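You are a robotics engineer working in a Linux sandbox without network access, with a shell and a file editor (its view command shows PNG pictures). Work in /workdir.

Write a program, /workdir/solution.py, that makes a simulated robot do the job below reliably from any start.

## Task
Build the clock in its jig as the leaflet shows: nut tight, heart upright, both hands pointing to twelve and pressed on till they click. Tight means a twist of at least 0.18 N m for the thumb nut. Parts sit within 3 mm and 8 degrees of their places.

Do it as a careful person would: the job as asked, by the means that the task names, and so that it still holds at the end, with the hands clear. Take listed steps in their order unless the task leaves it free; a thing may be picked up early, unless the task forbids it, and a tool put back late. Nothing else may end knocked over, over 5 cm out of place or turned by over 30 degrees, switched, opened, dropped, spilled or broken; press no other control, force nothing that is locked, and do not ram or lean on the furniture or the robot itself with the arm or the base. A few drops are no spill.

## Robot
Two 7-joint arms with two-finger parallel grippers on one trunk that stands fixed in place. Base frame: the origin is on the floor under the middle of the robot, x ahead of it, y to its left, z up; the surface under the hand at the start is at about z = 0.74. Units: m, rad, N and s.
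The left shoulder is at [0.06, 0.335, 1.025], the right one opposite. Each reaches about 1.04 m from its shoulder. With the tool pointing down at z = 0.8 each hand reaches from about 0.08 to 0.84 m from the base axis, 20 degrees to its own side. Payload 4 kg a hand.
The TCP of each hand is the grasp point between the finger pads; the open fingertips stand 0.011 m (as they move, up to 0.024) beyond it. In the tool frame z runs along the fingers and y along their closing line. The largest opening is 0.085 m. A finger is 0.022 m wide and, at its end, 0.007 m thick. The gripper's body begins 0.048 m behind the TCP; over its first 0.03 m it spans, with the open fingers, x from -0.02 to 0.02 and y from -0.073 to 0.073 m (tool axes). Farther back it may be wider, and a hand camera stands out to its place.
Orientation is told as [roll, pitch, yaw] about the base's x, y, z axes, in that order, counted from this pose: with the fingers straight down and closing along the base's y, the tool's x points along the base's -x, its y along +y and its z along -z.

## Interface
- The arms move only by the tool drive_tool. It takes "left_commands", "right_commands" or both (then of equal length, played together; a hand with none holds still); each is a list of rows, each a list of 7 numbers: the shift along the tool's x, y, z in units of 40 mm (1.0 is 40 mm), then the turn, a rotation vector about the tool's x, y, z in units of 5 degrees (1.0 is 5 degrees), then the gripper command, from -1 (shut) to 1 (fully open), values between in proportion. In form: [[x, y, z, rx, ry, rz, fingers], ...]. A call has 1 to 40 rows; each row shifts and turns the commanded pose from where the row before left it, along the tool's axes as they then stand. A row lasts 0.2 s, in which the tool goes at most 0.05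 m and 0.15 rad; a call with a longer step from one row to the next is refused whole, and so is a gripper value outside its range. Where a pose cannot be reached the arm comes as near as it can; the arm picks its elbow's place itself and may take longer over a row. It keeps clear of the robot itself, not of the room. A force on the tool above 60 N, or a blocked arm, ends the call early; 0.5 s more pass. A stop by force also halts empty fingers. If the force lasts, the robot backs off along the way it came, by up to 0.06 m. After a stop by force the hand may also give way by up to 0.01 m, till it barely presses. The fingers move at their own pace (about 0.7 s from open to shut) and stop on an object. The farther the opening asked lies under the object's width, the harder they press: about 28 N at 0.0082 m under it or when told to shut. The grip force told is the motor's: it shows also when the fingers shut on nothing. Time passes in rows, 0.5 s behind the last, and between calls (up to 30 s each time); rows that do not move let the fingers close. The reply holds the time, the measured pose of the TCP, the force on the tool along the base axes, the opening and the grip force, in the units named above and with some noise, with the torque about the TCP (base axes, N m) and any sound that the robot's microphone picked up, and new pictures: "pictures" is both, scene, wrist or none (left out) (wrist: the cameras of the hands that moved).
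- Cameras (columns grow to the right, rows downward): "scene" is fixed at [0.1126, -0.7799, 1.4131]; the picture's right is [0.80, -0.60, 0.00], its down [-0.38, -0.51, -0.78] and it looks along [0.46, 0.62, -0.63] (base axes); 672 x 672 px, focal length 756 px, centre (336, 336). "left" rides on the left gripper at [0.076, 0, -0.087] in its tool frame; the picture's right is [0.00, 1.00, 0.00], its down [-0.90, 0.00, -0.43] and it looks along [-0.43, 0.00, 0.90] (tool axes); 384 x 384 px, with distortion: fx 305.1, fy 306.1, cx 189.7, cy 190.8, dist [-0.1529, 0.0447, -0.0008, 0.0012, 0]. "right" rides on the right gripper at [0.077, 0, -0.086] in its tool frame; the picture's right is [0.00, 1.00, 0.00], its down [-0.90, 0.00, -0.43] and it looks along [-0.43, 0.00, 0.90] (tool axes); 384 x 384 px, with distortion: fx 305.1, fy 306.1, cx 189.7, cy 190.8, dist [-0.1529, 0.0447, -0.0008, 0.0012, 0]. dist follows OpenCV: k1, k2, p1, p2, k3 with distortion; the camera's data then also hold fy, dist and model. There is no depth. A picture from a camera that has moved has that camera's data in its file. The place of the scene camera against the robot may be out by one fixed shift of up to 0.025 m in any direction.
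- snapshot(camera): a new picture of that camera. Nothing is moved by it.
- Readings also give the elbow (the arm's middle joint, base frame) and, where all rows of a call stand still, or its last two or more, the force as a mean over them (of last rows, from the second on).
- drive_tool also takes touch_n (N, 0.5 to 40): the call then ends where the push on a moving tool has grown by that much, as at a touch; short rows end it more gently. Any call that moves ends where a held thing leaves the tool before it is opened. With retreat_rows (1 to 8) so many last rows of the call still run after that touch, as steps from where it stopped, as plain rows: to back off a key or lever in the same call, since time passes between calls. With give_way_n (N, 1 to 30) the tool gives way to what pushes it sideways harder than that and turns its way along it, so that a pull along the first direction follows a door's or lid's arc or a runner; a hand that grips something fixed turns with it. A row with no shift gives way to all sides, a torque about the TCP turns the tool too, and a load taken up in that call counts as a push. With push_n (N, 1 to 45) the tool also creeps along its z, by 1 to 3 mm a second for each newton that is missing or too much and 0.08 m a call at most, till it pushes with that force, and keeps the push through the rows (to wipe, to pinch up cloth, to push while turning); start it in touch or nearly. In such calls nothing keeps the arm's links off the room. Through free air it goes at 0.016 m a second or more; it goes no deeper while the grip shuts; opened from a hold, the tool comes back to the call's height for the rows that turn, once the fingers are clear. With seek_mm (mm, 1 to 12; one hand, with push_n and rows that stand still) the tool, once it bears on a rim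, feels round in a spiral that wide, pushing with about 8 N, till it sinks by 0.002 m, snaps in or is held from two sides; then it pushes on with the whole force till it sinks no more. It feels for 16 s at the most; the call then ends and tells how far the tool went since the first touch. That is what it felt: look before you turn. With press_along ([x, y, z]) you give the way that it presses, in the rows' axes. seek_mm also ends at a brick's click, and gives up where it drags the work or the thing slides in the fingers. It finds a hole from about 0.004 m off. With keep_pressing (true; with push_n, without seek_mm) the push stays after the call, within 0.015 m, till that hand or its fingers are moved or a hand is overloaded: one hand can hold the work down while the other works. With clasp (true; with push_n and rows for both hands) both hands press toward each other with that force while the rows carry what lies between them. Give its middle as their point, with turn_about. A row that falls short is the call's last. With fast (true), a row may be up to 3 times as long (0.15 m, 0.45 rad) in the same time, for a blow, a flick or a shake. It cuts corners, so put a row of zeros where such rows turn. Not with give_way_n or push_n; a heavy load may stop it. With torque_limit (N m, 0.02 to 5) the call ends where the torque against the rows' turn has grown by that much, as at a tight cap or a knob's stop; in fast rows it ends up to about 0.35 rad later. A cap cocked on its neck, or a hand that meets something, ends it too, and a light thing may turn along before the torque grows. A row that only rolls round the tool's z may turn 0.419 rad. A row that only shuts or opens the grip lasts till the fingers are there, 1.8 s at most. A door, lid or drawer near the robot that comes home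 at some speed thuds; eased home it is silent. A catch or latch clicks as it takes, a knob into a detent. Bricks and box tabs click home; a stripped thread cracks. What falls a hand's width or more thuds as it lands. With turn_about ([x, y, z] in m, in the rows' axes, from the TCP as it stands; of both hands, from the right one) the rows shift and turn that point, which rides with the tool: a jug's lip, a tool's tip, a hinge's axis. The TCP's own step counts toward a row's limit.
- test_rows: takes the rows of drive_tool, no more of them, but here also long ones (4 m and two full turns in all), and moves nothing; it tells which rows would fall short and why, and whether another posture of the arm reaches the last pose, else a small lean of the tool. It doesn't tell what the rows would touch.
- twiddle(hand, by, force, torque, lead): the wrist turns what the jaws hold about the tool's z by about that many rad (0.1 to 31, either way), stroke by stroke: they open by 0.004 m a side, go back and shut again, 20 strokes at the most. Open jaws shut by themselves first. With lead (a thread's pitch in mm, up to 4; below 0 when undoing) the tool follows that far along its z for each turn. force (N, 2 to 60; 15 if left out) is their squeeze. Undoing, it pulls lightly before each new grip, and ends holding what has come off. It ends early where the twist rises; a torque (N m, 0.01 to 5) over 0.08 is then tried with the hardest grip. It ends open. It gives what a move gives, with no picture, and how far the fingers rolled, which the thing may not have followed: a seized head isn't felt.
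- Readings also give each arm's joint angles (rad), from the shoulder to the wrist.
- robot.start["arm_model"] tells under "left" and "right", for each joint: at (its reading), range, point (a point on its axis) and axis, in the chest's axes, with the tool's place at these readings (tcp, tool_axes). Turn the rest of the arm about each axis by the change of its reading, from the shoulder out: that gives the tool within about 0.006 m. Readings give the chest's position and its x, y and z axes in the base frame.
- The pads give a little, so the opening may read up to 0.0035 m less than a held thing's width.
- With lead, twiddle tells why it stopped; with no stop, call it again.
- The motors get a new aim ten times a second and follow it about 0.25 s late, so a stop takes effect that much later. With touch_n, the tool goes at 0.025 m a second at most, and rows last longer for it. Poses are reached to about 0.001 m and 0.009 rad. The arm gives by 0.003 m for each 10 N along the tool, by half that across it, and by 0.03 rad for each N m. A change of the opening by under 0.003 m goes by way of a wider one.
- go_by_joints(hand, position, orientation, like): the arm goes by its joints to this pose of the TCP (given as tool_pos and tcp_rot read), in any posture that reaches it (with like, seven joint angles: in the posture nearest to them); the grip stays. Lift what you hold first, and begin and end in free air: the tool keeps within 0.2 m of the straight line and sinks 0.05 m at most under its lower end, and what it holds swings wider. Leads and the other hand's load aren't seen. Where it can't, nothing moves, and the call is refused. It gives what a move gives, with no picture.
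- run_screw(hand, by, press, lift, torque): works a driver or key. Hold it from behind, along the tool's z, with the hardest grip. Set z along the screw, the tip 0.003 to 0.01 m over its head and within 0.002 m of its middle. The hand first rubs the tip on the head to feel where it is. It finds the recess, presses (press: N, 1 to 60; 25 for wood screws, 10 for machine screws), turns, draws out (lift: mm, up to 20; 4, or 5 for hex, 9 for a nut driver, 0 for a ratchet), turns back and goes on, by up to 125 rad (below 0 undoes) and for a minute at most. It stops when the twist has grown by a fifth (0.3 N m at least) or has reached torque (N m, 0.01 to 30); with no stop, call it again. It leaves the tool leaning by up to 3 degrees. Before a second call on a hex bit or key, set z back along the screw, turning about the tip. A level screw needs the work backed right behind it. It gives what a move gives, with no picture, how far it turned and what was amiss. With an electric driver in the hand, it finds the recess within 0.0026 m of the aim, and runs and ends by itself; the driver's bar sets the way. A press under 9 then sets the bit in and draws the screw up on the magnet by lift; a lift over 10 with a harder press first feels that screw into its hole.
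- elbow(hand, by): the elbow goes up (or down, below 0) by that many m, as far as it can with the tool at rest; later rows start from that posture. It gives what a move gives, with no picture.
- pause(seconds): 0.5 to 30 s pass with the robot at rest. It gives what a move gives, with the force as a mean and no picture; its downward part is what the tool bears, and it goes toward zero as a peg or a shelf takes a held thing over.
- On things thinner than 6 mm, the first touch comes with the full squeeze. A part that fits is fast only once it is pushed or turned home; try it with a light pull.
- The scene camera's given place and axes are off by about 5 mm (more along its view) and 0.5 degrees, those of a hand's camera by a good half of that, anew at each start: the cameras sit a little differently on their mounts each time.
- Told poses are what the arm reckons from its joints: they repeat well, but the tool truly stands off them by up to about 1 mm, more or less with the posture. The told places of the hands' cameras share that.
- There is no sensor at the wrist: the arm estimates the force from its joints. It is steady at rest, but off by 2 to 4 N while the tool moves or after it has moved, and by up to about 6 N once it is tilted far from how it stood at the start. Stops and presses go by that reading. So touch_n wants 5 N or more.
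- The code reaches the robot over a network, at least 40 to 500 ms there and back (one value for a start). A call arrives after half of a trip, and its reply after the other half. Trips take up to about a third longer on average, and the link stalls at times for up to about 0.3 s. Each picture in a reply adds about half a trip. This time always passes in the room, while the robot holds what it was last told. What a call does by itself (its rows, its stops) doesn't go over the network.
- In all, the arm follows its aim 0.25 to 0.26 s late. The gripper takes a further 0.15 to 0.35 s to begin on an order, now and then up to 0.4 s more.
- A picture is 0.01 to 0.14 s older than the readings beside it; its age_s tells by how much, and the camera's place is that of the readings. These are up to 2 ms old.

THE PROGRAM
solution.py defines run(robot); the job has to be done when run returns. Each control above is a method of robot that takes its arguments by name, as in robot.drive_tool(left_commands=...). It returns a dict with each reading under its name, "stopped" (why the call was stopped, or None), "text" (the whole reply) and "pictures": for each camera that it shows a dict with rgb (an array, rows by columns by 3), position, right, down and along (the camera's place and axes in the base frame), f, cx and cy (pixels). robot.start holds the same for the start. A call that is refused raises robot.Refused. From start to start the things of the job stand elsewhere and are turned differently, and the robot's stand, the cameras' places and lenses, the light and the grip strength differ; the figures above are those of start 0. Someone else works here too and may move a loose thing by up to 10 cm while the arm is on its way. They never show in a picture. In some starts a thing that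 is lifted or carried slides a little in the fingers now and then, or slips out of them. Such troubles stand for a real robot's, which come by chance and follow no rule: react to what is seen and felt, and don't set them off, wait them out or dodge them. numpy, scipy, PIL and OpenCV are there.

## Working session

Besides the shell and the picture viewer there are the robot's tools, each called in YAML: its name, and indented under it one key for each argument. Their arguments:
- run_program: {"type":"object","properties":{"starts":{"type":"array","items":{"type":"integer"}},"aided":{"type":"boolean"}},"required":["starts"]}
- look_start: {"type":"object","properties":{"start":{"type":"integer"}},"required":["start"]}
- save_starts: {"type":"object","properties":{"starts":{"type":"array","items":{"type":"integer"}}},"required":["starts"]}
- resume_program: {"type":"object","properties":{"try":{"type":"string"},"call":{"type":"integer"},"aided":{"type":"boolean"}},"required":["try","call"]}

Start 0 reads:
time_s: 0.0
left_tool_pos: [0.4285, 0.1678, 1.0816]
left_tcp_rot: [0.0, 0.0, 0.002]
left_wrist_force: [0.0, 0.0, 0.0]
left_wrist_torque: [0.0, 0.0, 0.0]
left_opening: 0.0851
left_grip_force: 0.1
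left_joint angles: [-0.077, 0.281, -0.658, 1.477, 0.171, 1.442, 2.555]
left_elbow: [0.1719, 0.345, 1.43]
right_tool_pos: [0.4219, -0.183, 1.078]
right_tcp_rot: [0.002, 0.0, 0.0]
right_wrist_force: [0.0, 0.0, 0.0]
right_wrist_torque: [0.0, 0.0, 0.0]
right_opening: 0.0851
right_grip_force: 0.1
right_joint angles: [-0.262, 0.29, -0.862, 1.52, 0.222, 1.431, 2.532]
right_elbow: [0.1701, -0.3671, 1.4289]
chest position: [0.0001, -0.0, 1.0248]
chest axes: [[1.0, 0.0004, 0.0], [-0.0004, 1.0, 0.0], [0.0, 0.0, 1.0]]
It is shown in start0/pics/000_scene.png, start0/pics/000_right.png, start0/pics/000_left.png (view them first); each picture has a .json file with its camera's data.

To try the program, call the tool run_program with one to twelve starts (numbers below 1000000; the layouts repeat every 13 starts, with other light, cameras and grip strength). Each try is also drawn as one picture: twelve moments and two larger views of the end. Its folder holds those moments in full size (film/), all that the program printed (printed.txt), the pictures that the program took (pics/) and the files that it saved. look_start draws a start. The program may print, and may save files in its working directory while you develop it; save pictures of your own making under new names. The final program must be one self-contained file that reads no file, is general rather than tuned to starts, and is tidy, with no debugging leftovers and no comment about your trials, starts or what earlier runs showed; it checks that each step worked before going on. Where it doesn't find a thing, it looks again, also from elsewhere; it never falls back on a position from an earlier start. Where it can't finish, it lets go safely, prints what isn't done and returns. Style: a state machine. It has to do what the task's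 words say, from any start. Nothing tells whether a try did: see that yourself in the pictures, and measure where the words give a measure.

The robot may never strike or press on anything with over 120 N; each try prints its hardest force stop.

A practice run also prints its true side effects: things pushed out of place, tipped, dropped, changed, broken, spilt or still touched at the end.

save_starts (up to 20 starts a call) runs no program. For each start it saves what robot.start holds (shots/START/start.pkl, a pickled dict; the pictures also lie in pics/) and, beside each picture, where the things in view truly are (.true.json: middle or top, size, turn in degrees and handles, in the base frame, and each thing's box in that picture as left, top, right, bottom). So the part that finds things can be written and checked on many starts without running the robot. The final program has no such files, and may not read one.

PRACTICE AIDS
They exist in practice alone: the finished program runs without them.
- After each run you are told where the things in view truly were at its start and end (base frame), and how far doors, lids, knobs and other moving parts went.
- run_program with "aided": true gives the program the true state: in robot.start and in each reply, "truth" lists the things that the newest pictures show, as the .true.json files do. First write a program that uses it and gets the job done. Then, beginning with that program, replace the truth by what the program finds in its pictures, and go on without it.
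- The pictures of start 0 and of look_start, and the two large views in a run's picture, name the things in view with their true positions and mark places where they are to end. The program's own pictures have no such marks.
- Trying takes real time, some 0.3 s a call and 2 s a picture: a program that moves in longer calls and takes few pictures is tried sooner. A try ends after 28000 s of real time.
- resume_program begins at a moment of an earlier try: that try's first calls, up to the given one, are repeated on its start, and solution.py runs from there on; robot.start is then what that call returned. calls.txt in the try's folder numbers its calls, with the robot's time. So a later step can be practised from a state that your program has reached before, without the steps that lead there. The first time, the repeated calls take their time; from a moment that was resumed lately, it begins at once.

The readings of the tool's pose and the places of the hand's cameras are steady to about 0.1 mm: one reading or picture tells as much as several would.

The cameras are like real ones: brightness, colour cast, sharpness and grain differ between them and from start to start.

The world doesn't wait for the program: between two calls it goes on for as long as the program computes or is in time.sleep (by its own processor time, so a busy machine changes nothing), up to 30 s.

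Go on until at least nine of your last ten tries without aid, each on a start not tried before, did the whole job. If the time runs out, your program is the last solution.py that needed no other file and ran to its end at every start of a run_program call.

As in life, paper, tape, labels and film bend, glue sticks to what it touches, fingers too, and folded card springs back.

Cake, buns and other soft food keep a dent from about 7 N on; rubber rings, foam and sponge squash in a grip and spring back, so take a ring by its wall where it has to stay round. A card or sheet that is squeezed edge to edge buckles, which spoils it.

```bash
cd /workdir; ls -laR . | head -50; cat start0/pics/*.json; nproc; free -g; python3 -c "import cv2, scipy, numpy; print(cv2.__version__, scipy.__version__, numpy.__version__)"
```

```text
.:
total 16
drwxr-xr-x  4 agent agent 4096 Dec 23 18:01 .
drwxr-xr-x 22 root  root  4096 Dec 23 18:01 ..
drwxr-xr-x  2 agent agent 4096 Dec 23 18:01 pics
drwxr-xr-x  3 agent agent 4096 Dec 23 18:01 start0

./pics:
total 8
drwxr-xr-x 2 agent agent 4096 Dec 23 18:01 .
drwxr-xr-x 4 agent agent 4096 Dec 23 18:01 ..

./start0:
total 12
drwxr-xr-x 3 agent agent 4096 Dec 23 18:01 .
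drwxr-xr-x 4 agent agent 4096 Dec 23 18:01 ..
drwxr-xr-x 2 agent agent 4096 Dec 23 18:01 pics

./start0/pics:
total 1056
drwxr-xr-x 2 agent agent   4096 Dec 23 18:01 .
drwxr-xr-x 3 agent agent   4096 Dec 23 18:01 ..
-rw-r--r-- 1 agent agent    274 Jan  1  1970 000_left.json
-rw-r--r-- 1 agent agent 171453 Jan  1  1970 000_left.png
-rw-r--r-- 1 agent agent    276 Jan  1  1970 000_right.json
-rw-r--r-- 1 agent agent 213868 Jan  1  1970 000_right.png
-rw-r--r-- 1 agent agent    198 Jan  1  1970 000_scene.json
-rw-r--r-- 1 agent agent 671003 Jan  1  1970 000_scene.png
{"position": [0.3516, 0.1689, 1.1669], "right": [0.0001, 1.0, -0.0012], "down": [0.9022, 0.0004, 0.4313], "along": [0.4313, -0.001, -0.9022], "f": 305.1, "cx": 189.7, "cy": 190.8, "fy": 306.1, "dist": [-0.1529, 0.0447, -0.0008, 0.0012, 0], "model": "radial", "age_s": 0.017}{"position": [0.3457, -0.1843, 1.1649], "right": [0.0009, 1.0, 0.0001], "down": [0.9019, -0.0009, 0.4318], "along": [0.4318, -0.0003, -0.9019], "f": 305.1, "cx": 189.7, "cy": 190.8, "fy": 306.1, "dist": [-0.1529, 0.0447, -0.0008, 0.0012, 0], "model": "radial", "age_s": 0.017}{"position": [0.1126, -0.7799, 1.4131], "right": [0.8035, -0.5953, 0.0], "down": [-0.3754, -0.5067, -0.7761], "along": [0.462, 0.6236, -0.6306], "f": 756.3, "cx": 336.0, "cy": 336.0, "age_s": 0.046}2
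               total        used        free      shared  buff/cache   available
Mem:               3           0           3           0           0           3
Swap:              0           0           0
4.12.0 1.16.1 2.3.5
```

View /workdir/start0/pics/000_scene.png

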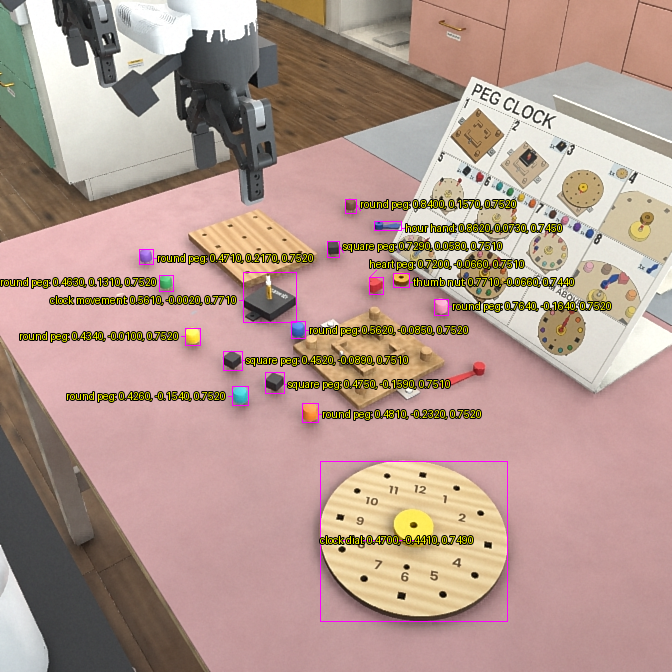

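View /workdir/start0/pics/000_right.png

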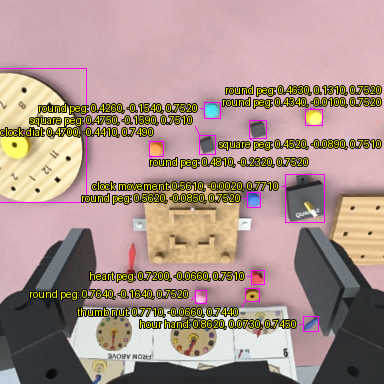

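View /workdir/start0/pics/000_left.png

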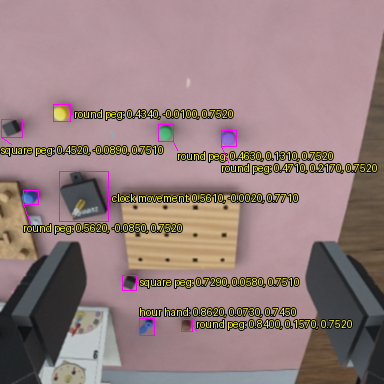

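save_starts:
  starts: [0,1,2,3,4,5,6,7,8,9,10,11,12]

```text
shots/0: start.pkl, pics/000_scene.true.json, pics/000_right.true.json, pics/000_left.true.json
shots/1: start.pkl, pics/000_scene.true.json, pics/000_right.true.json, pics/000_left.true.json
shots/2: start.pkl, pics/000_scene.true.json, pics/000_right.true.json, pics/000_left.true.json
shots/3: start.pkl, pics/000_scene.true.json, pics/000_right.true.json, pics/000_left.true.json
shots/4: start.pkl, pics/000_scene.true.json, pics/000_right.true.json, pics/000_left.true.json
shots/5: start.pkl, pics/000_scene.true.json, pics/000_right.true.json, pics/000_left.true.json
shots/6: start.pkl, pics/000_scene.true.json, pics/000_right.true.json, pics/000_left.true.json
shots/7: start.pkl, pics/000_scene.true.json, pics/000_right.true.json, pics/000_left.true.json
shots/8: start.pkl, pics/000_scene.true.json, pics/000_right.true.json, pics/000_left.true.json
shots/9: start.pkl, pics/000_scene.true.json, pics/000_right.true.json, pics/000_left.true.json
shots/10: start.pkl, pics/000_scene.true.json, pics/000_right.true.json, pics/000_left.true.json
shots/11: start.pkl, pics/000_scene.true.json, pics/000_right.true.json, pics/000_left.true.json
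shots/12: start.pkl, pics/000_scene.true.json, pics/000_right.true.json, pics/000_left.true.json
```

```bash
cd /workdir; ls -R shots/0; cat shots/0/pics/000_scene.true.json; python3 -c "
import pickle
s=pickle.load(open('shots/0/start.pkl','rb'))
for k,v in s.items():
    if k=='pictures':
        for c,p in v.items(): print(c,{a:(b if a!='rgb' else b.shape) for a,b in p.items()})
    else: print(k,':',v)
"
```

```text
shots/0:
pics
start.pkl

shots/0/pics:
000_left.json
000_left.png
000_left.true.json
000_right.json
000_right.png
000_right.true.json
000_scene.json
000_scene.png
000_scene.true.json
{"time_s": 0.0, "things": [{"name": "clock movement", "centre": [0.561, -0.002, 0.771], "size": [0.056, 0.072, 0.062], "yaw": 104.0, "tilt": 0, "foot_top_z": [0.74, 0.802], "box": [243, 272, 296, 322]}, {"name": "clock dial", "centre": [0.47, -0.441, 0.749], "size": [0.2, 0.2, 0.019], "yaw": -49.0, "tilt": 0, "foot_top_z": [0.74, 0.759], "box": [320, 461, 507, 621]}, {"name": "round peg", "centre": [0.562, -0.085, 0.752], "size": [0.02, 0.02, 0.024], "yaw": -36.0, "tilt": 0, "foot_top_z": [0.74, 0.763], "box": [291, 321, 305, 338]}, {"name": "heart peg", "centre": [0.72, -0.066, 0.751], "size": [0.024, 0.021, 0.022], "yaw": 53.0, "tilt": 0, "foot_top_z": [0.74, 0.762], "box": [369, 277, 383, 294]}, {"name": "round peg", "centre": [0.434, -0.01, 0.752], "size": [0.02, 0.02, 0.024], "yaw": 89.0, "tilt": 0, "foot_top_z": [0.74, 0.763], "box": [185, 328, 200, 345]}, {"name": "round peg", "centre": [0.764, -0.164, 0.752], "size": [0.02, 0.02, 0.024], "yaw": 92.0, "tilt": 0, "foot_top_z": [0.74, 0.763], "box": [434, 299, 448, 315]}, {"name": "square peg", "centre": [0.452, -0.089, 0.751], "size": [0.018, 0.018, 0.022], "yaw": 17.0, "tilt": 0, "foot_top_z": [0.74, 0.762], "box": [223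, 351, 242, 370]}, {"name": "round peg", "centre": [0.426, -0.154, 0.752], "size": [0.02, 0.02, 0.024], "yaw": -28.0, "tilt": 0, "foot_top_z": [0.74, 0.763], "box": [232, 386, 248, 405]}, {"name": "round peg", "centre": [0.481, -0.232, 0.752], "size": [0.02, 0.02, 0.024], "yaw": 155.0, "tilt": 0, "foot_top_z": [0.74, 0.763], "box": [302, 403, 318, 422]}, {"name": "square peg", "centre": [0.729, 0.058, 0.751], "size": [0.018, 0.018, 0.022], "yaw": 152.0, "tilt": 0, "foot_top_z": [0.74, 0.762], "box": [327, 241, 339, 257]}, {"name": "round peg", "centre": [0.84, 0.157, 0.752], "size": [0.02, 0.02, 0.024], "yaw": 34.0, "tilt": 0, "foot_top_z": [0.74, 0.763], "box": [345, 199, 356, 213]}, {"name": "square peg", "centre": [0.475, -0.159, 0.751], "size": [0.018, 0.018, 0.022], "yaw": 112.0, "tilt": 0, "foot_top_z": [0.74, 0.762], "box": [265, 372, 284, 393]}, {"name": "round peg", "centre": [0.463, 0.131, 0.752], "size": [0.02, 0.02, 0.024], "yaw": -82.0, "tilt": 0, "foot_top_z": [0.74, 0.763], "box": [159, 275, 173, 291]}, {"name": "round peg", "centre": [0.471, 0.217, 0.752], "size": [0.02, 0.02, 0.024], "yaw": 50.0, "tilt": 0, "foot_top_z": [0.74, 0.763], "box": [139, 249, 153, 264]}, {"name": "thumb nut", "centre": [0.771, -0.066, 0.744], "size": [0.025, 0.025, 0.009], "yaw": -46.0, "tilt": 0, "foot_top_z": [0.74, 0.749], "box": [393, 273, 409, 287]}, {"name": "hour hand", "centre": [0.862, 0.073, 0.745], "size": [0.016, 0.054, 0.01], "yaw": -119.0, "tilt": 0, "foot_top_z": [0.74, 0.75], "box": [374, 221, 401, 230]}]}stopped : None
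text : time_s: 0.0
left_tool_pos: [0.4285, 0.1678, 1.0816]
left_tcp_rot: [0.0, 0.0, 0.002]
left_wrist_force: [0.0, 0.0, 0.0]
left_wrist_torque: [0.0, 0.0, 0.0]
left_opening: 0.0851
left_grip_force: 0.1
left_joint angles: [-0.077, 0.281, -0.658, 1.477, 0.171, 1.442, 2.555]
left_elbow: [0.1719, 0.345, 1.43]
right_tool_pos: [0.4219, -0.183, 1.078]
right_tcp_rot: [0.002, 0.0, 0.0]
right_wrist_force: [0.0, 0.0, 0.0]
right_wrist_torque: [0.0, 0.0, 0.0]
right_opening: 0.0851
right_grip_force: 0.1
right_joint angles: [-0.262, 0.29, -0.862, 1.52, 0.222, 1.431, 2.532]
right_elbow: [0.1701, -0.3671, 1.4289]
chest position: [0.0001, -0.0, 1.0248]
chest axes: [[1.0, 0.0004, 0.0], [-0.0004, 1.0, 0.0], [0.0, 0.0, 1.0]]
time_s : 0.0
left_tool_pos : [0.4285, 0.1678, 1.0816]
left_tcp_rot : [0.0, 0.0, 0.002]
left_wrist_force : [0.0, 0.0, 0.0]
left_wrist_torque : [0.0, 0.0, 0.0]
left_opening : 0.0851
left_grip_force : 0.1
left_joint angles : [-0.077, 0.281, -0.658, 1.477, 0.171, 1.442, 2.555]
left_elbow : [0.1719, 0.345, 1.43]
right_tool_pos : [0.4219, -0.183, 1.078]
right_tcp_rot : [0.002, 0.0, 0.0]
right_wrist_force : [0.0, 0.0, 0.0]
right_wrist_torque : [0.0, 0.0, 0.0]
right_opening : 0.0851
right_grip_force : 0.1
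right_joint angles : [-0.262, 0.29, -0.862, 1.52, 0.222, 1.431, 2.532]
right_elbow : [0.1701, -0.3671, 1.4289]
chest position : [0.0001, -0.0, 1.0248]
chest axes : [[1.0, 0.0004, 0.0], [-0.0004, 1.0, 0.0], [0.0, 0.0, 1.0]]
scene {'position': array([ 0.1126, -0.7799,  1.4131]), 'right': array([ 0.8035, -0.5953,  0.    ]), 'down': array([-0.3754, -0.5067, -0.7761]), 'along': array([ 0.462 ,  0.6236, -0.6306]), 'f': 756.3, 'cx': 336.0, 'cy': 336.0, 'age_s': 0.046, 'rgb': (672, 672, 3)}
right {'position': array([ 0.3457, -0.1843,  1.1649]), 'right': array([9.e-04, 1.e+00, 1.e-04]), 'down': array([ 9.019e-01, -9.000e-04,  4.318e-01]), 'along': array([ 4.318e-01, -3.000e-04, -9.019e-01]), 'f': 305.1, 'cx': 189.7, 'cy': 190.8, 'fy': 306.1, 'dist': array([-0.1529,  0.0447, -0.0008,  0.0012,  0.    ]), 'model': 'radial', 'age_s': 0.017, 'rgb': (384, 384, 3)}
left {'position': array([0.3516, 0.1689, 1.1669]), 'right': array([ 1.0e-04,  1.0e+00, -1.2e-03]), 'down': array([9.022e-01, 4.000e-04, 4.313e-01]), 'along': array([ 0.4313, -0.001 , -0.9022]), 'f': 305.1, 'cx': 189.7, 'cy': 190.8, 'fy': 306.1, 'dist': array([-0.1529,  0.0447, -0.0008,  0.0012,  0.    ]), 'model': 'radial', 'age_s': 0.017, 'rgb': (384, 384, 3)}
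arm_model : {'left': {'at': [-0.07697, 0.2803, -0.65869, 1.47707, 0.17174, 1.44234, 2.55586], 'range': [[-3.05433, 3.05433], [-2.19911, 2.19911], [-3.05433, 3.05433], [0.03491, 2.53073], [-3.05433, 3.05433], [-2.04204, 2.04204], [-3.05433, 3.05433]], 'point': [[0.06, 0.33, -0.1284], [0.0596, 0.3354, 0.0], [0.1171, 0.3462, 0.2022], [0.1718, 0.3453, 0.4054], [0.3409, 0.2259, 0.3798], [0.4284, 0.1678, 0.3663], [0.4283, 0.1676, 0.1988]], 'axis': [[0.0, 0.0, -1.0], [-0.0768, 0.997, 0.0], [0.2759, 0.0213, 0.9609], [0.5256, 0.8337, -0.1694], [0.827, -0.5474, -0.1279], [0.552, 0.8339, 0.0001], [0.0002, -0.0001, -1.0]], 'slides': [False, False, False, False, False, False, False], 'tcp': [0.4283, 0.1676, 0.0568], 'tool_axes': [[-1.0, -0.0011, -0.0002], [-0.0011, 1.0, -0.0001], [0.0002, -0.0001, -1.0]]}, 'right': {'at': [-0.26215, 0.2906, -0.86219, 1.52036, 0.22113, 1.43117, 2.5316], 'range': [[-3.05433, 3.05433], [-2.19911, 2.19911], [-3.05433, 3.05433], [0.03491, 2.53073], [-3.05433, 3.05433], [-2.04204, 2.04204], [-3.05433, 3.05433]], 'point': [[0.06, -0.33, -0.1284], [0.0586, -0.3352, 0.0], [0.1152, -0.357, 0.2016], [0.17, -0.3674, 0.4045], [0.3358, -0.2439, 0.3771], [0.4217, -0.1837, 0.3625], [0.4217, -0.1834, 0.1951]], 'axis': [[0.0, 0.0, 1.0], [0.2591, 0.9658, 0.0], [-0.2767, 0.0742, -0.9581], [-0.534, 0.817, 0.2175], [-0.8119, -0.5673, 0.138], [-0.5727, 0.8197, 0.0004], [-0.0009, -0.001, 1.0]], 'slides': [False, False, False, False, False, False, False], 'tcp': [0.4219, -0.1832, 0.053], 'tool_axes': [[-1.0, 0.0001, -0.0009], [0.0001, 1.0, 0.001], [0.0009, 0.001, -1.0]]}}
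```

View /workdir/shots/0/pics/000_scene.png

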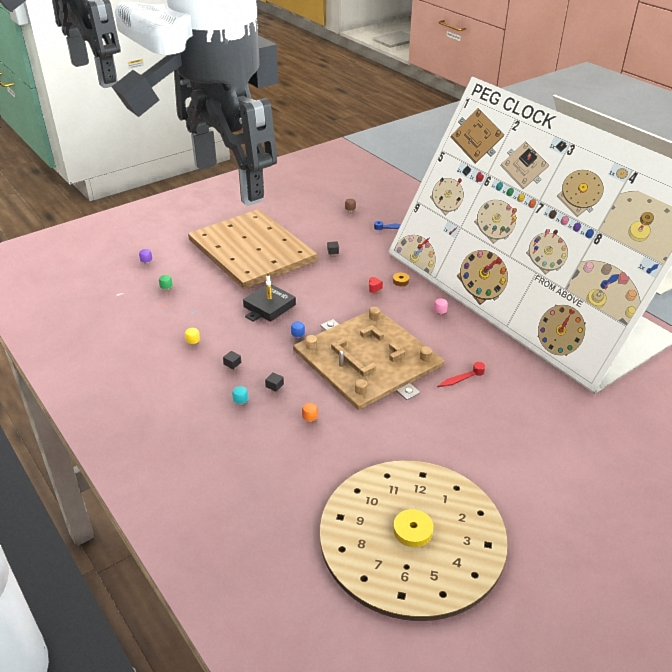

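```bash
cd /workdir; mkdir -p v; python3 -c "
import cv2,numpy as np
im=cv2.imread('shots/0/pics/000_scene.png')
cv2.imwrite('v/a.png',cv2.resize(im[60:400,380:672],None,fx=4,fy=4,interpolation=cv2.INTER_CUBIC))
cv2.imwrite('v/b.png',cv2.resize(im[190:440,180:500],None,fx=4,fy=4,interpolation=cv2.INTER_CUBIC))
ims=[cv2.imread(f'shots/{i}/pics/000_scene.png') for i in range(13)]
cv2.imwrite('v/c1.png',np.vstack([np.hstack(ims[1:4]),np.hstack(ims[4:7])]))
cv2.imwrite('v/c2.png',np.vstack([np.hstack(ims[7:10]),np.hstack(ims[10:13])]))
"
```

```text
(no output)
```

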